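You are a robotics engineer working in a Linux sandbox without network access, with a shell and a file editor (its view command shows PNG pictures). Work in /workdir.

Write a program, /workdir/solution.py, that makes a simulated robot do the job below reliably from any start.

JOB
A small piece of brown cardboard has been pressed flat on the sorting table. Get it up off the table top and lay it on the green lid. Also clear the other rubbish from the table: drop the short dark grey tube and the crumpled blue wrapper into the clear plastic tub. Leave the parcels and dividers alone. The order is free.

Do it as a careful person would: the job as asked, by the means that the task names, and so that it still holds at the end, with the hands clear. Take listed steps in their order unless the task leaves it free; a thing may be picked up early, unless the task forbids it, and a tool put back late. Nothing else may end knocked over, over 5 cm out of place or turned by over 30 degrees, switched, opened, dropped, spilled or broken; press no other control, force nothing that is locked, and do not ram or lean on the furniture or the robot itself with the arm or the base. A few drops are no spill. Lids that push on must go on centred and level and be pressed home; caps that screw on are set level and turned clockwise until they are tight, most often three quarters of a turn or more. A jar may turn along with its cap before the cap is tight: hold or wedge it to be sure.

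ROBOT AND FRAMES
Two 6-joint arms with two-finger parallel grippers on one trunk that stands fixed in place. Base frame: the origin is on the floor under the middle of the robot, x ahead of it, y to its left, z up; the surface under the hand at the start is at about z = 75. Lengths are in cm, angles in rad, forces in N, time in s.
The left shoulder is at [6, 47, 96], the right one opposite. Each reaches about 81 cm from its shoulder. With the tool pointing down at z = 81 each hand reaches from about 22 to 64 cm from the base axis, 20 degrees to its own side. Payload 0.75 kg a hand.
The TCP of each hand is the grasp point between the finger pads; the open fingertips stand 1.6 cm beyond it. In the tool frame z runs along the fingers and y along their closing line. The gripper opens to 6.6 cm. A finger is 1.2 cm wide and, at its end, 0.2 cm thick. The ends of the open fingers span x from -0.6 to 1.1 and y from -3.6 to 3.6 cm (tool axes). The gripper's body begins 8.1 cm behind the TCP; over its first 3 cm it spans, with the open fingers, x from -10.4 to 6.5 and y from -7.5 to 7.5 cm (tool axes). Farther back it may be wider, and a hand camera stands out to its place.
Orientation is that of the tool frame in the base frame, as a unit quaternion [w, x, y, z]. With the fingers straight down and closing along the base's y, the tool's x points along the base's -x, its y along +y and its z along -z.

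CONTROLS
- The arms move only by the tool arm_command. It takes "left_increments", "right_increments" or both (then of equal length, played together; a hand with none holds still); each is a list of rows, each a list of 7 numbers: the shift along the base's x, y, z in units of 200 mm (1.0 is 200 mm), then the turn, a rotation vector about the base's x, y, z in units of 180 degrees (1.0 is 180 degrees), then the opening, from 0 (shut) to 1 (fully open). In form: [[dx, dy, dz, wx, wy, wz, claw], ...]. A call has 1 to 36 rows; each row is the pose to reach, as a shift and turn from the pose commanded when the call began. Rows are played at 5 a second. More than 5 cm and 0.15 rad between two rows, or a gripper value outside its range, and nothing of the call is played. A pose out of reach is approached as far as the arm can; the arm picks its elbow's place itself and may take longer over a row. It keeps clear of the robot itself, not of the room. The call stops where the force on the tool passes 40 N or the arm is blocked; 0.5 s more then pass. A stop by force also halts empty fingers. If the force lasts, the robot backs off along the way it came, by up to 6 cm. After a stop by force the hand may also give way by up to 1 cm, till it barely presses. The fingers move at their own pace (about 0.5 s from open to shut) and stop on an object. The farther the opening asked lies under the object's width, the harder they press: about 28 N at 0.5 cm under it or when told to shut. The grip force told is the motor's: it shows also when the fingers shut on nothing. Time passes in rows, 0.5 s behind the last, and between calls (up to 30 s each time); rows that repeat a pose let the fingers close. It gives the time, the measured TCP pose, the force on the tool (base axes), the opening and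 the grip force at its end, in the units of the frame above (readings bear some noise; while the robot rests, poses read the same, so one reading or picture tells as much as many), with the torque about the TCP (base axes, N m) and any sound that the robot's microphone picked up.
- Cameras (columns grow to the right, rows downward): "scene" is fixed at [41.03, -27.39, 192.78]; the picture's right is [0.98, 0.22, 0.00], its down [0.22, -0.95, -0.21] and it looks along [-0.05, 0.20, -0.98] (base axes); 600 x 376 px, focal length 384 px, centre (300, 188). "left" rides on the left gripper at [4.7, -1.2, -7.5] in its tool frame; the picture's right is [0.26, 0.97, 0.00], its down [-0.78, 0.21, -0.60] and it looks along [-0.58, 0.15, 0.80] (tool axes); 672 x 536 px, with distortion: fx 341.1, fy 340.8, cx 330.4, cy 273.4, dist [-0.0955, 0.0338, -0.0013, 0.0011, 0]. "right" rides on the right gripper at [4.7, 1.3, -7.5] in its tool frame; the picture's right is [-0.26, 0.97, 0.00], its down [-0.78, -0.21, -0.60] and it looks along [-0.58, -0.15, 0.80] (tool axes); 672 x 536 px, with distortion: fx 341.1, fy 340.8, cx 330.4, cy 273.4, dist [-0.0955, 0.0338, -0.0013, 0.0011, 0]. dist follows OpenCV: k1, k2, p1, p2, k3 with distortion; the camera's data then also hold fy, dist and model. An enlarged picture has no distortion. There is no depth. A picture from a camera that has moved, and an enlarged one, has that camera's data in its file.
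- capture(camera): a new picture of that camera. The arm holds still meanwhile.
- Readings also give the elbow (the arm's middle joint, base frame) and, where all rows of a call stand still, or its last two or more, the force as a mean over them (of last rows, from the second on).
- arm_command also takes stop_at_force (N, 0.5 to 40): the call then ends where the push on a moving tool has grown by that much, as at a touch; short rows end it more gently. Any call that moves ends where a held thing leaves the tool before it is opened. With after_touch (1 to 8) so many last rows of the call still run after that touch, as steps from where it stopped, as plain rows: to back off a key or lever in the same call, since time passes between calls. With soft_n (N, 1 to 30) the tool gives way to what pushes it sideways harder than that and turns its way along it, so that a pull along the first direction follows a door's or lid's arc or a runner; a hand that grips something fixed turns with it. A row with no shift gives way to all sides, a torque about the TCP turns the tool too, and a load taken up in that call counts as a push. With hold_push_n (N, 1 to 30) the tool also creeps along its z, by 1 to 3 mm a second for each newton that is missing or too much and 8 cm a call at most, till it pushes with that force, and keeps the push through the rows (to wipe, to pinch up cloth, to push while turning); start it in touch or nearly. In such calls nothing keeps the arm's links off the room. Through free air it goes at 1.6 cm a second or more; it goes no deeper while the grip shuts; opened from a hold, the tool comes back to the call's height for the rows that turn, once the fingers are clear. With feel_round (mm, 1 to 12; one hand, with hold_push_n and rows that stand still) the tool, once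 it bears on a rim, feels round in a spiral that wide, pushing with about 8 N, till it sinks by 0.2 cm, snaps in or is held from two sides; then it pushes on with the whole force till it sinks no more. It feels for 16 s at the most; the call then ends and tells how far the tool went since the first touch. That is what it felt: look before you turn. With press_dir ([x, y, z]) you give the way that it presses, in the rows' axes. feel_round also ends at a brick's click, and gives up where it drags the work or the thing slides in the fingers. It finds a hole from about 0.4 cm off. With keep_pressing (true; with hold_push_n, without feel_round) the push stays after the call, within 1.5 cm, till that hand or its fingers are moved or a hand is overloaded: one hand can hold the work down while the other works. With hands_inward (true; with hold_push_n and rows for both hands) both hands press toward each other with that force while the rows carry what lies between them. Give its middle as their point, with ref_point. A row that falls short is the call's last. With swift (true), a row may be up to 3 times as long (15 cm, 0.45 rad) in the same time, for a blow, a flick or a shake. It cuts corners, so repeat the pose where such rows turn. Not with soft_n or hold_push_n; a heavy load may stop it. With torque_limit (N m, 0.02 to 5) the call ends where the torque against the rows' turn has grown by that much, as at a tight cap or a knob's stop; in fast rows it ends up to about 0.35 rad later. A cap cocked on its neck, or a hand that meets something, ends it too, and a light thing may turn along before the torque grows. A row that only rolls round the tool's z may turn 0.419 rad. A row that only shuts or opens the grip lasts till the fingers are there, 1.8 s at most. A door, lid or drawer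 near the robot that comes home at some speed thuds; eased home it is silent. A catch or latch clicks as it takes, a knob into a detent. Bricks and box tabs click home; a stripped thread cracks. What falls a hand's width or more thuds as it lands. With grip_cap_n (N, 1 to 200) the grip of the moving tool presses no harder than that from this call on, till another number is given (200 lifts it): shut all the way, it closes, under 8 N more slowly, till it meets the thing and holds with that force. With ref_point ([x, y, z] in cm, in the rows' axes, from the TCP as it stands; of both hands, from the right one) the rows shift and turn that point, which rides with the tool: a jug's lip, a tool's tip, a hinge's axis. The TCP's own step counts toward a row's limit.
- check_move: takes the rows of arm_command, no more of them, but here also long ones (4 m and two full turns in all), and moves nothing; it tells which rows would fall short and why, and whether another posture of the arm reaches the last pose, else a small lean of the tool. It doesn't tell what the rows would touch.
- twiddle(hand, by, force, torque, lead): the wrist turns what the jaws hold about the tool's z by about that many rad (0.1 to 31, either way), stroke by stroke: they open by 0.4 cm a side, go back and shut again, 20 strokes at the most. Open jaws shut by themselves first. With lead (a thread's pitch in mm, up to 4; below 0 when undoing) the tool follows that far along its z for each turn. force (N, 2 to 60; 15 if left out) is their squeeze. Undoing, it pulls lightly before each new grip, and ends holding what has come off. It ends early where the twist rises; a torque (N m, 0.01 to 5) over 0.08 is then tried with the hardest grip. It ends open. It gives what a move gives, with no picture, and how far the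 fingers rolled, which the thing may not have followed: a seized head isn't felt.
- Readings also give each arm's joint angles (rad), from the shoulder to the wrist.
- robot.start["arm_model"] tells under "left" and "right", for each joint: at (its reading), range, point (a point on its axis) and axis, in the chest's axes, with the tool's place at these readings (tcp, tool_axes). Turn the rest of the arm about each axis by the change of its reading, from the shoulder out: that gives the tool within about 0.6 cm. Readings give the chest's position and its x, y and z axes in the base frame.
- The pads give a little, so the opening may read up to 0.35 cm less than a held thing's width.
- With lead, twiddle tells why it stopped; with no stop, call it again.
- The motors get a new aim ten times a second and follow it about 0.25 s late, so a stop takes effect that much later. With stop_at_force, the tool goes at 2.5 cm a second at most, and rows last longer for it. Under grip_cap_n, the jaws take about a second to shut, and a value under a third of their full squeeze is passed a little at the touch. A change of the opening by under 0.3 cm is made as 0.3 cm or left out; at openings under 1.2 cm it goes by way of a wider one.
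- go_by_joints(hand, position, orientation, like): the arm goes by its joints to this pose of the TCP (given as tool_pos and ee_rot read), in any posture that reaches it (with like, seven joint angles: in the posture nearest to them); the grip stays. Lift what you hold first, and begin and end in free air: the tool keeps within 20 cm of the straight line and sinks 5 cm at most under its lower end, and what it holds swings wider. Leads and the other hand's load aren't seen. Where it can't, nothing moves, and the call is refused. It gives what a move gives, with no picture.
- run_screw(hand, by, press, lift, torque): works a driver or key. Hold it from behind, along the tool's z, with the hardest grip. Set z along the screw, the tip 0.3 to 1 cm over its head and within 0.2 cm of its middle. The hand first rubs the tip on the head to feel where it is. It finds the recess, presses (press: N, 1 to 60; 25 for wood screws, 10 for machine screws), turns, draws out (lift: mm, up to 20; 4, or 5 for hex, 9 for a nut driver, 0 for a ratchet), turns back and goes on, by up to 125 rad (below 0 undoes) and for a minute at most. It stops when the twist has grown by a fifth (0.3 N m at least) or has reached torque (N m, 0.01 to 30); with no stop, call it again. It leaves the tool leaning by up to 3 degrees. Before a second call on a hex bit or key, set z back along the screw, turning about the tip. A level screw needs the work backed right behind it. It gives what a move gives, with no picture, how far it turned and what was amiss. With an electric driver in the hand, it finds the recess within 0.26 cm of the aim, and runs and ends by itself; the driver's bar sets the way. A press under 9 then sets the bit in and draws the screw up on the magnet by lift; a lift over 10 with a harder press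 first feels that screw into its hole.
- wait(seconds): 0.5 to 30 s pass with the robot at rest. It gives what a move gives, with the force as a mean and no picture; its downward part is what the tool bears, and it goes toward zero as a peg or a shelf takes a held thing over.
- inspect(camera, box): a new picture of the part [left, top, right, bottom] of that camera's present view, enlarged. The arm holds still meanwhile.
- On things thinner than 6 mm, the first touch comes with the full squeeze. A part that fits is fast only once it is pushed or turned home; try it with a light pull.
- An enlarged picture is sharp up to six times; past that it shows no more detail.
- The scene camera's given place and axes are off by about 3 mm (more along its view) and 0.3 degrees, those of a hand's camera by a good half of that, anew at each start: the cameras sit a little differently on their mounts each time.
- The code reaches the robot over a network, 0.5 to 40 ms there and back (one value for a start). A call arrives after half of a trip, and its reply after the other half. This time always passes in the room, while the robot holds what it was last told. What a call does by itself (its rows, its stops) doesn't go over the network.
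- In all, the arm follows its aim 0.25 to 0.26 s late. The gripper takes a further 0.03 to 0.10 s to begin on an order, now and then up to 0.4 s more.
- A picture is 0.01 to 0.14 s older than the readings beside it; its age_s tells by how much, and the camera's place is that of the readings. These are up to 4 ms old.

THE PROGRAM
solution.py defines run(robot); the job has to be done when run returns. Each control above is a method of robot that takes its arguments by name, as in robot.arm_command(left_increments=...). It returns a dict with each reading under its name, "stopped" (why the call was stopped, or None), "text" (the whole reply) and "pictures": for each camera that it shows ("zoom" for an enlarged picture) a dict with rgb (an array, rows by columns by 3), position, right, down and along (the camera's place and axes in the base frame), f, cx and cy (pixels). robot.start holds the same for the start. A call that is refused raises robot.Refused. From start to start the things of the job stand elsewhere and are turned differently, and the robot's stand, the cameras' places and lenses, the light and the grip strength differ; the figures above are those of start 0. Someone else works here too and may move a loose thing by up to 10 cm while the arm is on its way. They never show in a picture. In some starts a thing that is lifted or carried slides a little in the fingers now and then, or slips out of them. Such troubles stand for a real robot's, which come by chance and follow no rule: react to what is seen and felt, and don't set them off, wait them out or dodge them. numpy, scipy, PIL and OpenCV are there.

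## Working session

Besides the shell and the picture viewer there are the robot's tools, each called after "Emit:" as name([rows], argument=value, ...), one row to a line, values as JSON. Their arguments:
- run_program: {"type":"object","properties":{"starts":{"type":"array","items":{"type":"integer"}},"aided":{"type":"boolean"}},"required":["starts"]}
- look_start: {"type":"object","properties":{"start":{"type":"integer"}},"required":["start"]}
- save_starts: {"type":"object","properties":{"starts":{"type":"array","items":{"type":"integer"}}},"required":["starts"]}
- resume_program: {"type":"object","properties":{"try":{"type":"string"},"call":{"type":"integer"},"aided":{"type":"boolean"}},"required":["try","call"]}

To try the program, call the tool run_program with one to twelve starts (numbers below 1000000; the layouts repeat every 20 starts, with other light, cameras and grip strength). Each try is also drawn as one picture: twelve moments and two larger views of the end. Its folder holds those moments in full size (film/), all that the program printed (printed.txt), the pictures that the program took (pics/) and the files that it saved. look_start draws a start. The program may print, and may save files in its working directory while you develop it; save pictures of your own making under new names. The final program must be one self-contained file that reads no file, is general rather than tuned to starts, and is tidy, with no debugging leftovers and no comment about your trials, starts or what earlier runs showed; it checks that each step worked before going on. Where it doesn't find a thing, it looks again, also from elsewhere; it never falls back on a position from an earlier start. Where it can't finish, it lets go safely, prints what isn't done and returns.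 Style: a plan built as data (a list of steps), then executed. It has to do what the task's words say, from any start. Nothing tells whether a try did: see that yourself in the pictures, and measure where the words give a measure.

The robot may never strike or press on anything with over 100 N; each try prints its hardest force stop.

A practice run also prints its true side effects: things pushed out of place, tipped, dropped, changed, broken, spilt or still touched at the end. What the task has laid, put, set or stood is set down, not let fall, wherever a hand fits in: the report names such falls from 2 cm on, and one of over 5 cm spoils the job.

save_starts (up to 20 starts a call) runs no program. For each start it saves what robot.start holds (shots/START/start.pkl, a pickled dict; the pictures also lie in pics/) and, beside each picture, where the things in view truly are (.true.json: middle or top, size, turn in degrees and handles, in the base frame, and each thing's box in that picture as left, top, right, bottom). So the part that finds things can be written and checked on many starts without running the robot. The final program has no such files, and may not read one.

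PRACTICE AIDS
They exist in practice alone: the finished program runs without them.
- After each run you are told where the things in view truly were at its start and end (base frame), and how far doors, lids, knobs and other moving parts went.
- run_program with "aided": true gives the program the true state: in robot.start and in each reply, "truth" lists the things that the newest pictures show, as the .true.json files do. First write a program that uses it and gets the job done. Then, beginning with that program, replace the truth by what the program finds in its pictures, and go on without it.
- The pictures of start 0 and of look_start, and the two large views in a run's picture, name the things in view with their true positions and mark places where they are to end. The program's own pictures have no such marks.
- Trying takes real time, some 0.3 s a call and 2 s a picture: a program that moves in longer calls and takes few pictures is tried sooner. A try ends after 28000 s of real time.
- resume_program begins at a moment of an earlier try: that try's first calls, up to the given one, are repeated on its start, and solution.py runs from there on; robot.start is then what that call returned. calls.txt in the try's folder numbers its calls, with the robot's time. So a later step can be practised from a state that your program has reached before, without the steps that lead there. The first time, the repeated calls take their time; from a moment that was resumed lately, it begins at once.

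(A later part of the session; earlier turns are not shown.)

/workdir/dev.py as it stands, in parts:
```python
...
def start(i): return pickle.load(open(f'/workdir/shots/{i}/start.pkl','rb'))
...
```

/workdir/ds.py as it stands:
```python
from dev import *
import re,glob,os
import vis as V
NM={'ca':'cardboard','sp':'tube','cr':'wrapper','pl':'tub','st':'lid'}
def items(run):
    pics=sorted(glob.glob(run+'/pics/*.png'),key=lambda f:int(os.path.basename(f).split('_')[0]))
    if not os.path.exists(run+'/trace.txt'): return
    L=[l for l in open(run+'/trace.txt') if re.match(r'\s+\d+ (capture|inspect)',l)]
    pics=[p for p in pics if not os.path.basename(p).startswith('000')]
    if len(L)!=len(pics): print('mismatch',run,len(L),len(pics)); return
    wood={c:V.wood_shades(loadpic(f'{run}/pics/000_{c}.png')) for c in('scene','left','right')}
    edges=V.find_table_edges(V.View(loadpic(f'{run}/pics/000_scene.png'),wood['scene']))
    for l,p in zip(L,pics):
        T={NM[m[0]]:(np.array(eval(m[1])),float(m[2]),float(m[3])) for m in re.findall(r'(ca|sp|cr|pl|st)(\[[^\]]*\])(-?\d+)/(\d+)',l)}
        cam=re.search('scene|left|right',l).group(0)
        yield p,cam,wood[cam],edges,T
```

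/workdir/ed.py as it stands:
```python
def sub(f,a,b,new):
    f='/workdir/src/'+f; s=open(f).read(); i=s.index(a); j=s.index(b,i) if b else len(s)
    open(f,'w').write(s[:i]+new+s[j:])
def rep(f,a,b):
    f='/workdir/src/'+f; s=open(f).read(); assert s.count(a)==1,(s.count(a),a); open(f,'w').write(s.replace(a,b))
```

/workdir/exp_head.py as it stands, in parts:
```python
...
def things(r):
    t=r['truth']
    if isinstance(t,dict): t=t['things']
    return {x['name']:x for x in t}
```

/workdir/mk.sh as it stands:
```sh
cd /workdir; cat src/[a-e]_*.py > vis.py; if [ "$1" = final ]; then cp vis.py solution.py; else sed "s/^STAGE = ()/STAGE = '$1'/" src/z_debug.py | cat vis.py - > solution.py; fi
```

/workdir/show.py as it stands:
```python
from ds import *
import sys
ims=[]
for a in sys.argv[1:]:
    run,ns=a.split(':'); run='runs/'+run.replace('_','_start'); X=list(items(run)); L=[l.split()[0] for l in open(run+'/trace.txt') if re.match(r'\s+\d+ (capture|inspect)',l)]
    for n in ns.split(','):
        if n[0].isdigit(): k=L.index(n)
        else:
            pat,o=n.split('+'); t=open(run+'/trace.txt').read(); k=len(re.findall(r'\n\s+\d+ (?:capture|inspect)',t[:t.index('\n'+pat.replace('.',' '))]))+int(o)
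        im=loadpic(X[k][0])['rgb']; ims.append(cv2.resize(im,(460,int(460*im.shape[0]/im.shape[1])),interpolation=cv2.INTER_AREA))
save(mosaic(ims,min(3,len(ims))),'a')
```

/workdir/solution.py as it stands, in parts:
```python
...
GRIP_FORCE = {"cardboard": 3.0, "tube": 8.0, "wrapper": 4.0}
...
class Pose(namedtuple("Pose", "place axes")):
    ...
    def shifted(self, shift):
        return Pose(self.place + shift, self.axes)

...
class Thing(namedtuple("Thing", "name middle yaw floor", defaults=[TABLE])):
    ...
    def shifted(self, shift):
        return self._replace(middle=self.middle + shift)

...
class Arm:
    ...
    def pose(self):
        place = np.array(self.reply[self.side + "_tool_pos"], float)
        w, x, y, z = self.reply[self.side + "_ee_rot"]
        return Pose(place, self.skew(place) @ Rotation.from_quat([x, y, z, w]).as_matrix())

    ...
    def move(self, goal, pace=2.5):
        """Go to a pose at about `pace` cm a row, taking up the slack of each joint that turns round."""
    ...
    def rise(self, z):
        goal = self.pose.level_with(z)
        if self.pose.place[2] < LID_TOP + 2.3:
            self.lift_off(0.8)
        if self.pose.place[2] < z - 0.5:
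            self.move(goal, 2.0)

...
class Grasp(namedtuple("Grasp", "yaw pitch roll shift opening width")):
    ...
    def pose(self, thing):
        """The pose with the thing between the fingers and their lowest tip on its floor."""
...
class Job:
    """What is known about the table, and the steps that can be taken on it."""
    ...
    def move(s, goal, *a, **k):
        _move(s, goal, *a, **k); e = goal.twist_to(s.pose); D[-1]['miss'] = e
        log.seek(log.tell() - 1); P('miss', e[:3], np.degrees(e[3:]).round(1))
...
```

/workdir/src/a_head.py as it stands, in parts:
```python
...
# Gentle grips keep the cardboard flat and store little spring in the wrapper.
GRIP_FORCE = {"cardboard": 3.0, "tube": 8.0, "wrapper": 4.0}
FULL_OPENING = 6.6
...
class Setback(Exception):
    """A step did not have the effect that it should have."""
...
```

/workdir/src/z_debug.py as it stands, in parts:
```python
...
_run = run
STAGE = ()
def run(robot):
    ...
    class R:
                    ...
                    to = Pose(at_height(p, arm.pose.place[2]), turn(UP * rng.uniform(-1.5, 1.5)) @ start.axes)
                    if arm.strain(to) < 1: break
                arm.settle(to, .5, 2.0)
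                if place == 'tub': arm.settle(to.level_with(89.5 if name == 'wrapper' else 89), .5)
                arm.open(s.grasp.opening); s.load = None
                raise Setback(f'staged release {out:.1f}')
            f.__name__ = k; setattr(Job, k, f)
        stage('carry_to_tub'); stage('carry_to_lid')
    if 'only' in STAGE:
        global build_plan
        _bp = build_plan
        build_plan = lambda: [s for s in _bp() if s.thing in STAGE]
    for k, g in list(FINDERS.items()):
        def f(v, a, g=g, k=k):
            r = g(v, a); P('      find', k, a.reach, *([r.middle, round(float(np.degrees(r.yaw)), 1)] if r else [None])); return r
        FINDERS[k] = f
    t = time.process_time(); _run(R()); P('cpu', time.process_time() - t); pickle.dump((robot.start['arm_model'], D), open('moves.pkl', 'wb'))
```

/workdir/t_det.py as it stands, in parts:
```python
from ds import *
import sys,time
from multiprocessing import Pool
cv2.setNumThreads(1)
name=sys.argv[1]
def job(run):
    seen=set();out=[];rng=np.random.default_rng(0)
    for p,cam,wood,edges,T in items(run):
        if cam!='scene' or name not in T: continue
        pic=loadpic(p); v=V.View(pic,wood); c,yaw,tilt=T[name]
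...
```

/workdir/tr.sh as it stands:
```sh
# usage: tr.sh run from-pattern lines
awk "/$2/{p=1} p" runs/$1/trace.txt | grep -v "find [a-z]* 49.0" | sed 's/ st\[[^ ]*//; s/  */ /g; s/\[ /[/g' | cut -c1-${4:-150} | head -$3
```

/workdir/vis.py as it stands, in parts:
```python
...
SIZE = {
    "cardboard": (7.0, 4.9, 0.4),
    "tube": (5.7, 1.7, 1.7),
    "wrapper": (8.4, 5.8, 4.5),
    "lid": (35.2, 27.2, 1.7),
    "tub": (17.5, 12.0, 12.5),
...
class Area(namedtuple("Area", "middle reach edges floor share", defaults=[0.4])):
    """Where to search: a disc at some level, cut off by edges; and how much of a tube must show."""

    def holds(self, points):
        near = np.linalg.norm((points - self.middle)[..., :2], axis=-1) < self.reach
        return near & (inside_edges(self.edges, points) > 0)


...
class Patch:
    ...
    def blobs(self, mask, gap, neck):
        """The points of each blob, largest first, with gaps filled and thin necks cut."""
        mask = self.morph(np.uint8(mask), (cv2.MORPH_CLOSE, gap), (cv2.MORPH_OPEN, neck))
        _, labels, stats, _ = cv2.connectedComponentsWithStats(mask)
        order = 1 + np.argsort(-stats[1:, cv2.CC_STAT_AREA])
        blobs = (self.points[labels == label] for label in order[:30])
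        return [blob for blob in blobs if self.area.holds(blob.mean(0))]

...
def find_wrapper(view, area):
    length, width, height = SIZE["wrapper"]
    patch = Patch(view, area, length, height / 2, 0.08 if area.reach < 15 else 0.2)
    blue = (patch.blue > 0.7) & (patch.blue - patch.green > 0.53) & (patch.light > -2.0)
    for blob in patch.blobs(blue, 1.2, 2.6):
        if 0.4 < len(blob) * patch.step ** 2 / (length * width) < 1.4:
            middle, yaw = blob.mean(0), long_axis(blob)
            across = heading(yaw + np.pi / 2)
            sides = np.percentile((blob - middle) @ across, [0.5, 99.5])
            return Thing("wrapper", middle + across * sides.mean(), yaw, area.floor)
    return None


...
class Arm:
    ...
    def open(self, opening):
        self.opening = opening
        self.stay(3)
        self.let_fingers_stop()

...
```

Emit:
run_program(starts=[103,122,123,124,125,126,127,128,129,130,131,132], aided=true)

```text
start 103: the program ran to its end; ended at 186 s after 151 calls; force stops 0; side effects: none; picture: runs/021_start103/film.png
truly, at the start (base frame, cm): cardboard scrap middle [34.1, -21.4, 75.2], turned -173.0 degrees; storage bin lid middle [62.2, -26.3, 75.8], turned -65.0 degrees; spent roll core middle [38.0, 22.0, 75.8], turned -60.0 degrees; plastic tub middle [58.0, 6.4, 81.2], turned -113.0 degrees; crumpled wrapper middle [25.7, 9.4, 77.2], turned 123.0 degrees
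truly, at the end (base frame, cm): cardboard scrap middle [56.0, -28.2, 76.9], turned -172.0 degrees; storage bin lid middle [62.2, -25.9, 75.8], turned -65.0 degrees; plastic tub middle [58.0, 6.4, 81.2], turned -113.0 degrees; crumpled wrapper middle [59.7, 5.2, 77.3], turned 128.0 degrees
Done: the tube and the wrapper are in the tub, and the cardboard lies on the lid.

start 122: the program ran to its end; ended at 179 s after 146 calls; force stops 0; side effects: none; picture: runs/021_start122/film.png
truly, at the start (base frame, cm): cardboard scrap middle [29.8, -19.0, 75.2], turned 55.0 degrees; storage bin lid middle [62.1, -28.5, 75.8], turned -153.0 degrees; spent roll core middle [38.0, 22.0, 75.8], turned -60.0 degrees; plastic tub middle [56.1, 13.4, 81.2], turned 152.0 degrees; crumpled wrapper middle [28.0, 5.4, 77.2], turned 111.0 degrees
truly, at the end (base frame, cm): cardboard scrap middle [57.6, -32.0, 76.9], turned 56.0 degrees; storage bin lid middle [63.1, -28.7, 75.8], turned -152.0 degrees; spent roll core middle [51.8, 13.3, 76.2], turned 153.0 degrees; plastic tub middle [56.1, 13.4, 81.2], turned 153.0 degrees; crumpled wrapper middle [54.6, 10.0, 77.3], turned 118.0 degrees; parcel middle [60.1, 72.2, 114.4], turned -97.0 degrees; parcel middle [60.9, 73.9, 105.4], turned -86.0 degrees; parcel middle [60.4, 74.5, 96.5], turned -96.0 degrees
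Done: the tube and the wrapper are in the tub, and the cardboard lies on the lid.

start 123: the program ran to its end; ended at 184 s after 152 calls; force stops 0; side effects: none; picture: runs/021_start123/film.png
truly, at the start (base frame, cm): cardboard scrap middle [34.1, -21.4, 75.2], turned -173.0 degrees; storage bin lid middle [62.2, -26.3, 75.8], turned -65.0 degrees; spent roll core middle [38.0, 22.0, 75.8], turned -60.0 degrees; plastic tub middle [58.0, 6.4, 81.2], turned -114.0 degrees; crumpled wrapper middle [25.7, 9.4, 77.2], turned 123.0 degrees
truly, at the end (base frame, cm): cardboard scrap middle [56.6, -28.2, 76.9], turned -171.0 degrees; storage bin lid middle [62.2, -25.6, 75.8], turned -65.0 degrees; spent roll core middle [55.7, 10.8, 76.2], turned -101.0 degrees; plastic tub middle [58.1, 6.4, 81.2], turned -113.0 degrees; crumpled wrapper middle [59.5, 3.9, 77.6], turned 156.0 degrees
Done: the tube and the wrapper are in the tub, and the cardboard lies on the lid.

start 124: the program ran to its end; ended at 183 s after 148 calls; force stops 0; side effects: none; picture: runs/021_start124/film.png
truly, at the start (base frame, cm): cardboard scrap middle [32.6, -26.6, 75.2], turned 18.0 degrees; storage bin lid middle [60.6, -22.7, 75.8], turned -69.0 degrees; spent roll core middle [38.0, 22.0, 75.8], turned -60.0 degrees; plastic tub middle [53.6, 16.0, 81.2], turned 144.0 degrees; crumpled wrapper middle [28.9, 19.3, 77.2], turned 100.0 degrees
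truly, at the end (base frame, cm): cardboard scrap middle [54.4, -24.3, 76.9], turned 18.0 degrees; storage bin lid middle [60.5, -22.2, 75.8], turned -69.0 degrees; spent roll core middle [54.0, 14.6, 76.2], turned 57.0 degrees; plastic tub middle [53.6, 16.0, 81.2], turned 144.0 degrees; crumpled wrapper middle [55.8, 18.0, 78.2], turned 87.0 degrees
Done: the tube and the wrapper are in the tub, and the cardboard lies on the lid.

start 125: the program ran to its end; ended at 207 s after 164 calls; force stops 0; side effects: none; picture: runs/021_start125/film.png
truly, at the start (base frame, cm): cardboard scrap middle [30.5, -11.6, 75.2], turned 18.0 degrees; storage bin lid middle [56.6, -24.5, 75.8], turned 167.0 degrees; spent roll core middle [43.0, 27.0, 75.8], turned -60.0 degrees; plastic tub middle [59.7, 13.9, 81.2], turned 124.0 degrees; crumpled wrapper middle [34.2, -0.3, 77.2], turned -83.0 degrees
truly, at the end (base frame, cm): cardboard scrap middle [56.0, -24.1, 76.9], turned 18.0 degrees; storage bin lid middle [56.7, -23.6, 75.8], turned 167.0 degrees; spent roll core middle [62.6, 13.7, 76.2], turned -107.0 degrees; plastic tub middle [59.7, 13.9, 81.2], turned 124.0 degrees; crumpled wrapper middle [56.2, 11.5, 77.7], turned -76.0 degrees
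tube, line_up: it is not where it was seen
Done: the tube and the wrapper are in the tub, and the cardboard lies on the lid.

start 126: the program ran to its end; ended at 181 s after 146 calls; force stops 0; side effects: none; picture: runs/021_start126/film.png
truly, at the start (base frame, cm): cardboard scrap middle [30.5, -9.1, 75.2], turned 54.0 degrees; storage bin lid middle [58.5, -23.7, 75.8], turned -61.0 degrees; spent roll core middle [38.0, 17.0, 75.8], turned -60.0 degrees; plastic tub middle [63.9, 8.2, 81.2], turned 76.0 degrees; crumpled wrapper middle [27.2, 5.7, 77.2], turned -53.0 degrees
truly, at the end (base frame, cm): cardboard scrap middle [54.9, -25.7, 76.9], turned 54.0 degrees; storage bin lid middle [58.6, -23.6, 75.8], turned -61.0 degrees; spent roll core middle [63.7, 4.4, 76.2], turned -106.0 degrees; plastic tub middle [63.9, 8.2, 81.2], turned 76.0 degrees; crumpled wrapper middle [65.3, 7.4, 77.5], turned 8.0 degrees
Done: the tube and the wrapper are in the tub, and the cardboard lies on the lid.

start 127: the program ran to its end; ended at 192 s after 147 calls; force stops 0; side effects: none; picture: runs/021_start127/film.png
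truly, at the start (base frame, cm): cardboard scrap middle [27.5, -10.6, 75.2], turned 140.0 degrees; storage bin lid middle [61.3, -23.4, 75.8], turned -11.0 degrees; spent roll core middle [38.0, 12.0, 75.8], turned -60.0 degrees; plastic tub middle [60.0, 10.4, 81.2], turned 136.0 degrees; crumpled wrapper middle [27.8, 1.9, 77.2], turned -127.0 degrees
truly, at the end (base frame, cm): cardboard scrap middle [55.9, -24.2, 76.9], turned 141.0 degrees; storage bin lid middle [61.5, -23.3, 75.8], turned -11.0 degrees; spent roll core middle [62.9, 15.7, 76.2], turned 60.0 degrees; plastic tub middle [59.9, 10.3, 81.2], turned 136.0 degrees; crumpled wrapper middle [61.4, 11.1, 77.3], turned -173.0 degrees
Done: the tube and the wrapper are in the tub, and the cardboard lies on the lid.

start 128: the program crashed; ended at 136 s after 118 calls; force stops 0; side effects: none; picture: runs/021_start128/film.png
truly, at the start (base frame, cm): cardboard scrap middle [26.4, -6.2, 75.2], turned 81.0 degrees; storage bin lid middle [58.2, -23.9, 75.8], turned 130.0 degrees; spent roll core middle [33.0, 22.0, 75.8], turned -60.0 degrees; plastic tub middle [54.2, 19.2, 81.2], turned 105.0 degrees; crumpled wrapper middle [36.7, 11.4, 77.2], turned -85.0 degrees
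truly, at the end (base frame, cm): cardboard scrap middle [26.4, -6.2, 75.2], turned 81.0 degrees; storage bin lid middle [58.2, -23.9, 75.8], turned 130.0 degrees; spent roll core middle [52.1, 18.5, 76.2], turned 170.0 degrees; plastic tub middle [54.2, 19.2, 81.2], turned 105.0 degrees; crumpled wrapper middle [55.6, 17.8, 78.3], turned 26.0 degrees
Traceback (most recent call last):
  File "solution.py", line 1231, in run
    t = time.process_time(); _run(R()); P('cpu', time.process_time() - t); pickle.dump((robot.start['arm_model'], D), open('moves.pkl', 'wb'))
                             ~~~~^^^^^
  File "solution.py", line 1149, in run
    undone = execute(Job(robot), build_plan())
  File "solution.py", line 1129, in execute
    action(job, thing, place)
    ~~~~~~^^^^^^^^^^^^^^^^^^^
  File "solution.py", line 1181, in f
    try: r = g(s, *a, **k)
             ~^^^^^^^^^^^^
  File "solution.py", line 1087, in confirm
    self.survey(name, place)
    ~~~~~~~~~~~^^^^^^^^^^^^^
  File "solution.py", line 1181, in f
    try: r = g(s, *a, **k)
             ~^^^^^^^^^^^^
  File "solution.py", line 931, in survey
    goal, thing = self.locate(place, place), self.locate(name, place)
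                                             ~~~~~~~~~~~^^^^^^^^^^^^^
  File "solution.py", line 866, in locate
    seen = next(filter(None, self.sightings(name, place)), None)
  File "solution.py", line 862, in sightings
    yield seen if seen and view.shows_all_round(seen) else None
                           ~~~~~~~~~~~~~~~~~~~~^^^^^^
  File "solution.py", line 229, in shows_all_round
    ring = thing.outline(thing.middle[2], np.add(SIZE[thing.name][:2], 2))
  File "solution.py", line 132, in outline
    waves = zip((np.cos(angles), np.sin(angles)), size or SIZE[self.name])
                                                  ^^^^^^^^^^^^^^^^^^^^^^^
ValueError: The truth value of an array with more than one element is ambiguous. Use a.any() or a.all()

start 129: the program ran to its end; ended at 210 s after 164 calls; force stops 0; side effects: none; picture: runs/021_start129/film.png
truly, at the start (base frame, cm): cardboard scrap middle [26.6, -29.3, 75.2], turned -123.0 degrees; storage bin lid middle [52.0, -34.7, 75.8], turned -17.0 degrees; spent roll core middle [38.0, 12.0, 75.8], turned -60.0 degrees; plastic tub middle [60.9, -0.6, 81.2], turned -13.0 degrees; crumpled wrapper middle [29.2, 1.1, 77.2], turned -71.0 degrees
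truly, at the end (base frame, cm): cardboard scrap middle [52.1, -35.7, 76.9], turned -124.0 degrees; storage bin lid middle [52.7, -34.9, 75.8], turned -17.0 degrees; spent roll core middle [65.2, 3.1, 76.2], turned 176.0 degrees; plastic tub middle [60.9, -0.6, 81.2], turned -13.0 degrees; crumpled wrapper middle [61.3, -1.2, 78.1], turned -125.0 degrees; parcel middle [60.1, 62.2, 114.4], turned -97.0 degrees; parcel middle [60.9, 63.9, 105.4], turned -86.0 degrees; parcel middle [60.4, 64.5, 96.5], turned -96.0 degrees; parcel middle [59.9, 66.3, 88.1], turned -85.0 degrees; parcel middle [58.2, 65.4, 79.5], turned -92.0 degrees
tube, line_up: it is not where it was seen
Done: the tube and the wrapper are in the tub, and the cardboard lies on the lid.

start 130: the program ran to its end; ended at 182 s after 146 calls; force stops 0; side effects: none; picture: runs/021_start130/film.png
truly, at the start (base frame, cm): cardboard scrap middle [30.7, -19.2, 75.2], turned 130.0 degrees; storage bin lid middle [62.1, -15.2, 75.8], turned -18.0 degrees; spent roll core middle [43.0, 27.0, 75.8], turned -60.0 degrees; plastic tub middle [62.2, 14.5, 81.2], turned 88.0 degrees; crumpled wrapper middle [32.9, 8.0, 77.2], turned 113.0 degrees
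truly, at the end (base frame, cm): cardboard scrap middle [54.0, -21.3, 76.9], turned 132.0 degrees; storage bin lid middle [61.7, -15.6, 75.8], turned -18.0 degrees; plastic tub middle [62.2, 14.5, 81.2], turned 88.0 degrees; crumpled wrapper middle [61.4, 14.6, 79.0], turned 103.0 degrees
Done: the tube and the wrapper are in the tub, and the cardboard lies on the lid.

start 131: the program ran to its end; ended at 186 s after 147 calls; force stops 0; side effects: none; picture: runs/021_start131/film.png
truly, at the start (base frame, cm): cardboard scrap middle [26.0, -26.8, 75.2], turned -90.0 degrees; storage bin lid middle [62.8, -29.2, 75.8], turned 116.0 degrees; spent roll core middle [38.0, 22.0, 75.8], turned -60.0 degrees; plastic tub middle [56.8, 17.5, 81.2], turned 12.0 degrees; crumpled wrapper middle [38.7, 13.4, 77.2], turned 165.0 degrees
truly, at the end (base frame, cm): cardboard scrap middle [57.2, -32.0, 76.9], turned -90.0 degrees; storage bin lid middle [62.9, -29.2, 75.8], turned 116.0 degrees; spent roll core middle [56.9, 23.0, 76.2], turned -105.0 degrees; plastic tub middle [56.8, 17.5, 81.2], turned 12.0 degrees; crumpled wrapper middle [54.6, 17.7, 77.7], turned -89.0 degrees
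Done: the tube and the wrapper are in the tub, and the cardboard lies on the lid.

start 132: the program ran to its end; ended at 234 s after 179 calls; force stops 0; side effects: none; picture: runs/021_start132/film.png
truly, at the start (base frame, cm): cardboard scrap middle [24.0, -14.1, 75.2], turned -90.0 degrees; storage bin lid middle [58.8, -28.9, 75.8], turned -29.0 degrees; spent roll core middle [38.0, 22.0, 75.8], turned -60.0 degrees; plastic tub middle [64.3, 13.4, 81.2], turned 160.0 degrees; crumpled wrapper middle [36.3, 6.7, 77.2], turned -85.0 degrees
truly, at the end (base frame, cm): cardboard scrap middle [56.8, -29.0, 76.9], turned -90.0 degrees; storage bin lid middle [58.7, -28.9, 75.8], turned -29.0 degrees; spent roll core middle [60.3, 12.7, 78.2], turned 167.0 degrees; plastic tub middle [64.2, 13.5, 81.2], turned 161.0 degrees; crumpled wrapper middle [65.4, 15.1, 78.1], turned 113.0 degrees; parcel middle [60.4, 74.5, 96.5], turned -96.0 degrees
Done: the tube and the wrapper are in the tub, and the cardboard lies on the lid.
```

```bash
cd /workdir && sh tr.sh 021_start128 "^confirm wrapper" 40 100 | grep -v " F \["; grep "find wrapper" runs/021_start128/trace.txt | head -8; python3 show.py 021_128:confirm.wrapper+0,confirm.wrapper+1,confirm.wrapper+2
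```

```text
confirm wrapper tub
survey wrapper tub
 102 capture scene ca[26.4,-6.2,75.2]81/0 sp[52.1,18.5,76.2]170/90 pl[54.2,19.2,81.2]105/0 cr[55.6,1
 103 inspect scene ca[26.4,-6.2,75.2]81/0 sp[52.1,18.5,76.2]170/90 pl[54.2,19.2,81.2]105/0 cr[55.6,1
 find tub 4.0 [54.48 18.69 87.5 ] 14.7
 104 inspect scene ca[26.4,-6.2,75.2]81/0 sp[52.1,18.5,76.2]170/90 pl[54.2,19.2,81.2]105/0 cr[55.6,1
 find wrapper 10.0 None
 105 inspect scene ca[26.4,-6.2,75.2]81/0 sp[52.1,18.5,76.2]170/90 pl[54.2,19.2,81.2]105/0 cr[55.6,1
 find wrapper 19.0 None
 106 inspect scene ca[26.4,-6.2,75.2]81/0 sp[52.1,18.5,76.2]170/90 pl[54.2,19.2,81.2]105/0 cr[55.6,1
 find wrapper 19.0 None
 107 inspect scene ca[26.4,-6.2,75.2]81/0 sp[52.1,18.5,76.2]170/90 pl[54.2,19.2,81.2]105/0 cr[55.6,1
 find wrapper 19.0 None
 108 inspect scene ca[26.4,-6.2,75.2]81/0 sp[52.1,18.5,76.2]170/90 pl[54.2,19.2,81.2]105/0 cr[55.6,1
 find wrapper 19.0 None
 109 inspect scene ca[26.4,-6.2,75.2]81/0 sp[52.1,18.5,76.2]170/90 pl[54.2,19.2,81.2]105/0 cr[55.6,1
 find wrapper 19.0 None
 110 inspect scene ca[26.4,-6.2,75.2]81/0 sp[52.1,18.5,76.2]170/90 pl[54.2,19.2,81.2]105/0 cr[55.6,1
 find wrapper 19.0 None
 111 inspect scene ca[26.4,-6.2,75.2]81/0 sp[52.1,18.5,76.2]170/90 pl[54.2,19.2,81.2]105/0 cr[55.6,1
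 find wrapper 19.0 None
 112 inspect scene ca[26.4,-6.2,75.2]81/0 sp[52.1,18.5,76.2]170/90 pl[54.2,19.2,81.2]105/0 cr[55.6,1
 find wrapper 19.0 None
 114 capture left ca[26.4,-6.2,75.2]81/0 sp[52.1,18.5,76.2]170/90 pl[54.2,19.2,81.2]105/0 cr[55.6,17
 find wrapper 24.0 None
 116 capture left ca[26.4,-6.2,75.2]81/0 sp[52.1,18.5,76.2]170/90 pl[54.2,19.2,81.2]105/0 cr[55.6,17
 find wrapper 24.0 None
 118 capture left ca[26.4,-6.2,75.2]81/0 sp[52.1,18.5,76.2]170/90 pl[54.2,19.2,81.2]105/0 cr[55.6,17
 find wrapper 24.0 [54.63 17.31 77.25] -162.8
      find wrapper 49.0 [36.89 11.34 77.25] 100.0
      find wrapper 49.0 [36.89 11.33 77.25] 99.0
      find wrapper 49.0 [36.89 11.34 77.25] 99.9
      find wrapper 4.0 [36.9  11.3  77.25] 98.6
      find wrapper 6.5 [36.44 12.45 77.25] 97.4
      find wrapper 3.5 [36.34 12.43 77.25] 97.4
      find wrapper 3.5 [36.33 12.3  77.25] 96.1
      find wrapper 2.5 [36.35 12.08 77.25] 95.1
```

View /workdir/v/a.png

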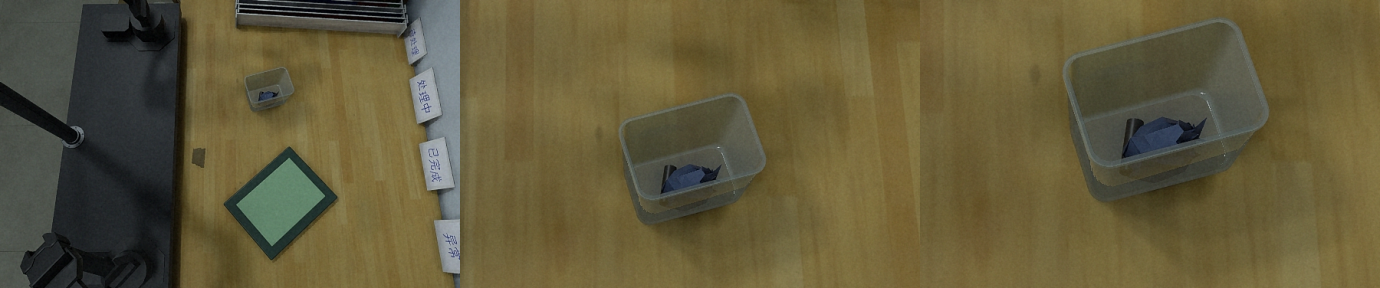

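```bash
cd /workdir && python3 --version && python3 - <<'E'
from ed import *
rep('b_vision.py','np.add(SIZE[thing.name][:2], 2))','[span + 2 for span in SIZE[thing.name]])')
rep('b_vision.py','''    for blob in patch.blobs(blue, 1.2, 2.6):
        if 0.4 < len(blob)''','''    for blob in patch.blobs(blue, 1.2, 1.12 * area.share * width):
        if area.share < len(blob)''')
rep('b_vision.py','how much of a tube must show','how much of the thing must show')
rep('z_debug.py','''    t = time.process_time(); _run(R());''','''    import sys
    M = sys.monitoring; M.use_tool_id(3, 'cov'); cov = open('cov.txt', 'w'); SRC = open('solution.py').read().split('\\n')
    def hit(code, line):
        if code.co_filename.endswith('solution.py'): print(code.co_name, SRC[line - 1].strip(), file=cov, flush=True)
        return M.DISABLE
    M.register_callback(3, M.events.LINE, hit); M.set_events(3, M.events.LINE)
    t = time.process_time(); _run(R());''')
E
cat > cov.py <<'E'
import glob,dis
S=open('vis.py').read(); L=S.split('\n'); hit=set()
for f in glob.glob('runs/*/cov.txt'): hit|=set(open(f).read().split('\n'))
def walk(c,top):
    if not top and c.co_flags&1:
        for l in sorted({l for _,_,l in c.co_lines() if l and l!=c.co_firstlineno}):
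            if f'{c.co_name} {L[l-1].strip()}' not in hit: print(l,c.co_name,L[l-1].strip()[:110])
    for k in c.co_consts:
        if hasattr(k,'co_code'): walk(k,False)
walk(compile(S,'x','exec'),True)
E
sh mk.sh; cat t_det.py; python3 t_det.py wrapper runs/021* 2>&1 | tail -20; for f in runs/021*/trace.txt; do awk '/^  grasp/{g=$0} /^take wrapper/{p=1; s=""; next} p&&/^[a-zA-Z]/{print FILENAME, substr(g,1,50), s; p=0} p{for(i=1;i<=NF;i++) if($i=="g") s=s" "$(i+1)"/"$(i+2)}' $f; done | cut -c6-190
```

```text
Python 3.13.15
from ds import *
import sys,time
from multiprocessing import Pool
cv2.setNumThreads(1)
name=sys.argv[1]
def job(run):
    seen=set();out=[];rng=np.random.default_rng(0)
    for p,cam,wood,edges,T in items(run):
        if cam!='scene' or name not in T: continue
        pic=loadpic(p); v=V.View(pic,wood); c,yaw,tilt=T[name]
        if name=='tub': c=V.at_height(c,87.5)
        th=V.Thing(name,c,0); 
        if not v.shows(th.outline(c[2],(V.SIZE[name][0]+1,)*2)).all(): continue
        floor=V.LID_TOP if name=='cardboard' and c[2]>76.5 else V.TABLE
        if name!='tub' and c[2]>80: continue
        if name=='tube' and 'wrapper' in T and V.apart(T['wrapper'][0],c)<7 and c[0]>45: continue
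        key=(tuple(c.round()),'zoom' in p,tuple(np.round(T.get('wrapper',T[name])[0])),tuple(np.round(T.get('tube',T[name])[0])))
        if key in seen: continue
        seen.add(key)
        if 'zoom' in p: a=V.Area(c+np.r_[rng.uniform(-4,4,2),0],12. if name in('tub','lid') else 10.,edges,floor)
        else: a=V.Area(V.WORK_MIDDLE,V.WORK_REACH,edges,floor)
        t=time.process_time(); r=V.FINDERS[name](v,a); t=time.process_time()-t
        out.append((p,None if r is None else V.apart(r.middle,c),t,v.project(c), 'tub' in T and name!='tub' and V.apart(T['tub'][0],c)<8))
    return out
if __name__=='__main__':
    R=sum(Pool(2).map(job,sorted(sum([glob.glob(f'runs/{k}_start*') for k in sys.argv[2:]],[]))),[])
    for z in(True,False):
      for tub in(False,True):
        S=[r for r in R if ('zoom' in r[0])==z and r[4]==tub]
        if S: print('zoom' if z else 'scene','in tub' if tub else '',len(S),'none',sum(r[1] is None for r in S),'far',sum(r[1] is not None and r[1]>2.3 for r in S),'cpu',np.mean([r[2] for r in S]).round(2))
    bad=[r for r in R if (r[1] is None and 'zoom' in r[0]) or (r[1] or 0)>2.3]; ims=[];seen={}
    for p,d,t,uv,_ in bad:
        k=p.split('/')[1]; seen[k]=seen.get(k,0)+1
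        if seen[k]>2: continue
        pic=loadpic(p); h=int(pic['f']/115*(V.SIZE[name][0]*.7+5))
        im=cv2.resize(cv2.getRectSubPix(pic['rgb'],(2*h,2*h),tuple(map(float,uv))),(200,200)); cv2.putText(im,p[5:].replace('start','').replace('/pics/',' ')[:-4]+(' %.1f'%d if d else ''),(2,12),0,.4,(255,255,255)); ims.append(im)
    if ims: save(mosaic(ims[:28],7),'a')
021_start103/trace.txt   grasp left [ 3.14  0.26 -0.17  0.    6.6   5.8 ]  6.61/0.0 5.29/8.6 5.04/3.8 5.04/3.6 5.04/4.1
021_start122/trace.txt   grasp left [3.14 0.   0.   0.   6.6  5.8 ] skew   6.59/0.0 5.12/3.8 5.09/3.3 5.09/3.0
021_start123/trace.txt   grasp left [3.14 0.26 0.   0.   6.6  5.8 ] skew   6.59/0.1 5.1/0.4 4.77/1.0 4.77/5.6 4.77/5.0 4.77/5.7
021_start124/trace.txt   grasp left [3.14 0.   0.   0.   6.6  5.8 ] skew   6.6/0.1 5.15/3.7 5.07/2.5 5.02/3.0 5.02/2.6 5.02/2.9
021_start125/trace.txt   grasp left [3.14 0.   0.   0.   6.6  5.8 ] skew   6.59/0.0 5.21/2.8 5.21/2.6 5.21/3.1
021_start126/trace.txt   grasp left [3.14 0.   0.   0.   6.6  5.8 ] skew   6.6/0.0 5.3/1.8 5.21/2.1 5.19/2.4 5.21/1.7
021_start127/trace.txt   grasp left [3.14 0.   0.   0.   6.6  5.8 ] skew   6.6/0.1 5.28/1.1 5.25/2.2 5.25/2.4
021_start128/trace.txt   grasp left [3.14 0.   0.   0.   6.6  5.8 ] skew   6.59/0.1 4.95/9.1 4.95/3.4 4.95/4.2
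021_start129/trace.txt   grasp right [0.  0.  0.  0.  6.6 5.8] skew [-1.9  6.6/0.1 5.1/2.7 5.1/3.0 5.1/3.3 5.1/3.2
021_start130/trace.txt   grasp left [3.14 0.   0.   0.   6.6  5.8 ] skew   6.6/0.0 5.25/3.5 5.19/2.0 5.19/2.2 5.19/2.3
021_start131/trace.txt   grasp left [0.  0.  0.  0.  6.6 5.8] skew [ 1.28  6.6/0.0 5.27/2.7 5.24/2.1 5.24/2.2
021_start132/trace.txt   grasp left [3.14 0.   0.   0.   6.6  5.8 ] skew   6.6/0.1 5.31/2.2 5.31/2.1 5.31/1.9
```

```bash
cd /workdir && python3 t_det.py wrapper 021 014 013 012 2>&1 | tail; cat > t_shuttle.py <<'E'

_run2 = run
def run(robot):
    global ATTEMPTS
    ATTEMPTS = 4
    GRIP_FORCE['wrapper'] = FORCE
    g = Job.carry_to_tub
    def carry_to_tub(s, name, place):
        arm = s.arm
        try:
            arm.move(arm.pose.shifted([max(0, 36 - arm.pose.place[0]), max(0, 14 - arm.pose.place[1]), 0]), 2.0); arm.rise(93); a = arm.pose
            for k in range(8): w = arm.width, arm.reply['left_grasp_force']; arm.move(a.shifted([0, 8 * (1 - k % 2), 0]), 2.0)
        except Setback:
            p = arm.pose; robot.wait(seconds=2); r = robot.capture(camera='scene')
            print('slip at', p.place, locals().get('w'), 'z', p.axes[:, 2], [t['centre'] for t in r['truth'] if t['name'][:2] == 'cr']); raise
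        g(s, name, place)
    Job.carry_to_tub = carry_to_tub
    _run2(robot)
E
sh mk.sh "only plain wrapper"; (echo FORCE=5; cat t_shuttle.py) >> solution.py
```

```text
zoom  117 none 3 far 0 cpu 0.02
zoom in tub 37 none 1 far 0 cpu 0.02
scene  90 none 1 far 0 cpu 0.02
scene in tub 40 none 5 far 0 cpu 0.02
```

Emit:
run_program(starts=[23,25,26,61,103,110], aided=true)

```text
start 23: the program ran to its end; ended at 91 s after 68 calls; force stops 0; side effects: none; picture: runs/022_start23/film.png
truly, at the start (base frame, cm): cardboard scrap middle [34.1, -21.4, 75.2], turned -173.0 degrees; storage bin lid middle [62.2, -26.3, 75.8], turned -65.0 degrees; spent roll core middle [38.0, 22.0, 75.8], turned -60.0 degrees; plastic tub middle [58.0, 6.4, 81.2], turned -113.0 degrees; crumpled wrapper middle [25.7, 9.4, 77.2], turned 123.0 degrees
truly, at the end (base frame, cm): cardboard scrap middle [34.1, -21.4, 75.2], turned -173.0 degrees; storage bin lid middle [62.2, -26.3, 75.8], turned -65.0 degrees; spent roll core middle [38.0, 22.0, 75.8], turned -60.0 degrees; plastic tub middle [58.0, 6.4, 81.2], turned -114.0 degrees; crumpled wrapper middle [60.2, 4.7, 77.6], turned 121.0 degrees; parcel middle [60.1, 72.2, 114.4], turned -97.0 degrees; parcel middle [60.9, 73.9, 105.4], turned -86.0 degrees; parcel middle [60.4, 74.6, 96.5], turned -96.0 degrees
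Done: the tube and the wrapper are in the tub, and the cardboard lies on the lid.

start 25: the program ran to its end; ended at 94 s after 67 calls; force stops 0; side effects: none; picture: runs/022_start25/film.png
truly, at the start (base frame, cm): cardboard scrap middle [30.5, -11.6, 75.2], turned 18.0 degrees; storage bin lid middle [56.6, -24.5, 75.8], turned 167.0 degrees; spent roll core middle [43.0, 27.0, 75.8], turned -60.0 degrees; plastic tub middle [59.7, 13.9, 81.2], turned 124.0 degrees; crumpled wrapper middle [34.2, -0.3, 77.2], turned -83.0 degrees
truly, at the end (base frame, cm): cardboard scrap middle [30.5, -11.6, 75.2], turned 18.0 degrees; storage bin lid middle [56.6, -24.5, 75.8], turned 167.0 degrees; spent roll core middle [43.0, 27.0, 75.8], turned -60.0 degrees; plastic tub middle [59.7, 13.8, 81.2], turned 124.0 degrees; crumpled wrapper middle [55.0, 11.5, 79.5], turned -113.0 degrees
Done: the tube and the wrapper are in the tub, and the cardboard lies on the lid.

start 26: the program ran to its end; ended at 93 s after 66 calls; force stops 0; side effects: none; picture: runs/022_start26/film.png
truly, at the start (base frame, cm): cardboard scrap middle [30.5, -9.1, 75.2], turned 54.0 degrees; storage bin lid middle [58.5, -23.7, 75.8], turned -61.0 degrees; spent roll core middle [38.0, 17.0, 75.8], turned -60.0 degrees; plastic tub middle [63.9, 8.2, 81.2], turned 76.0 degrees; crumpled wrapper middle [27.2, 5.7, 77.2], turned -53.0 degrees
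truly, at the end (base frame, cm): cardboard scrap middle [30.5, -9.1, 75.2], turned 54.0 degrees; storage bin lid middle [58.5, -23.7, 75.8], turned -61.0 degrees; spent roll core middle [38.0, 17.0, 75.8], turned -60.0 degrees; plastic tub middle [63.9, 8.2, 81.2], turned 76.0 degrees; crumpled wrapper middle [64.9, 7.8, 77.6], turned 44.0 degrees
Done: the tube and the wrapper are in the tub, and the cardboard lies on the lid.

start 61: the program ran to its end; ended at 95 s after 67 calls; force stops 0; side effects: none; picture: runs/022_start61/film.png
truly, at the start (base frame, cm): cardboard scrap middle [26.2, -29.9, 75.2], turned -108.0 degrees; storage bin lid middle [56.4, -29.0, 75.8], turned -10.0 degrees; spent roll core middle [33.0, 17.0, 75.8], turned -60.0 degrees; plastic tub middle [53.1, 12.1, 81.2], turned -112.0 degrees; crumpled wrapper middle [24.1, -6.5, 77.2], turned 149.0 degrees
truly, at the end (base frame, cm): cardboard scrap middle [26.2, -29.9, 75.2], turned -108.0 degrees; storage bin lid middle [56.4, -29.0, 75.8], turned -10.0 degrees; spent roll core middle [33.0, 17.0, 75.8], turned -60.0 degrees; plastic tub middle [53.1, 12.1, 81.2], turned -112.0 degrees; crumpled wrapper middle [53.9, 11.0, 78.1], turned 134.0 degrees; parcel middle [55.1, 67.2, 114.4], turned -97.0 degrees; parcel middle [55.9, 68.9, 105.4], turned -86.0 degrees; parcel middle [55.4, 69.6, 96.5], turned -96.0 degrees; parcel middle [54.9, 71.3, 88.1], turned -85.0 degrees; parcel middle [53.2, 70.4, 79.5], turned -92.0 degrees
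Done: the tube and the wrapper are in the tub, and the cardboard lies on the lid.

start 103: the program ran to its end; ended at 93 s after 67 calls; force stops 0; side effects: none; picture: runs/022_start103/film.png
truly, at the start (base frame, cm): cardboard scrap middle [34.1, -21.4, 75.2], turned -173.0 degrees; storage bin lid middle [62.2, -26.3, 75.8], turned -65.0 degrees; spent roll core middle [38.0, 22.0, 75.8], turned -60.0 degrees; plastic tub middle [58.0, 6.4, 81.2], turned -113.0 degrees; crumpled wrapper middle [25.7, 9.4, 77.2], turned 123.0 degrees
truly, at the end (base frame, cm): cardboard scrap middle [34.1, -21.4, 75.2], turned -173.0 degrees; storage bin lid middle [62.2, -26.3, 75.8], turned -65.0 degrees; spent roll core middle [38.0, 22.0, 75.8], turned -60.0 degrees; plastic tub middle [58.0, 6.4, 81.2], turned -113.0 degrees; crumpled wrapper middle [58.9, 5.5, 77.7], turned 141.0 degrees
Done: the tube and the wrapper are in the tub, and the cardboard lies on the lid.

start 110: the program ran to its end; ended at 93 s after 68 calls; force stops 0; side effects: none; picture: runs/022_start110/film.png
truly, at the start (base frame, cm): cardboard scrap middle [30.7, -19.2, 75.2], turned 130.0 degrees; storage bin lid middle [62.1, -15.2, 75.8], turned -18.0 degrees; spent roll core middle [43.0, 27.0, 75.8], turned -60.0 degrees; plastic tub middle [62.2, 14.5, 81.2], turned 88.0 degrees; crumpled wrapper middle [32.9, 8.0, 77.2], turned 113.0 degrees
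truly, at the end (base frame, cm): cardboard scrap middle [30.7, -19.2, 75.2], turned 130.0 degrees; storage bin lid middle [62.1, -15.2, 75.8], turned -18.0 degrees; spent roll core middle [43.0, 27.0, 75.8], turned -60.0 degrees; plastic tub middle [62.2, 14.5, 81.2], turned 88.0 degrees; crumpled wrapper middle [60.7, 16.2, 77.7], turned -169.0 degrees
Done: the tube and the wrapper are in the tub, and the cardboard lies on the lid.
```

```bash
cd /workdir && python3 - <<'E'
from ed import *
rep('a_head.py','"wrapper": 4.0}','"wrapper": 5.0}')
rep('z_debug.py','''    if 'only' in STAGE:''','''    if 'odd' in STAGE:
        rng = np.random.default_rng(int(robot.start['pictures']['scene']['rgb'].sum()))
        todo = dict(zip(('tube', 'wrapper', 'cardboard'), rng.permutation(['slide', 'stale', 'hold', 'blind'])))
        if 'slide' in STAGE: todo = dict.fromkeys(todo, 'slide')
        print({k: str(v) for k, v in todo.items()})
        def due(name, what): return todo.get(name) == what and todo.pop(name)
        _bg, _ch, _lc, _hm, _loc = Job.best_grasp, Job.check_hold, Job.look_closely, Job.has_moved, Job.locate
        cur = {}
        def best_grasp(s, name, place):
            cur['n'] = name; cur['k'] = 0
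            return (np.inf, None, None) if due(name, 'slide') else _bg(s, name, place)
        def has_moved(s, place):
            cur['k'] += 1
            if due(cur['n'], 'stale'): s.things[place] = s.things[place].shifted([3, 6, 0])
            if cur['k'] == 2 and due(cur['n'], 'hold'): raise Setback('staged while holding')
            return _hm(s, place)
        def locate(s, name, place):
            cur['blind'] = due(name, 'blind')
            return _loc(s, name, place)
        Job.best_grasp, Job.has_moved, Job.locate = best_grasp, has_moved, locate
        Job.look_closely = lambda s, *a: None if cur['blind'] else _lc(s, *a)
    if 'only' in STAGE:''')
E
sh mk.sh "plain odd"
```

```text
(no output)
```

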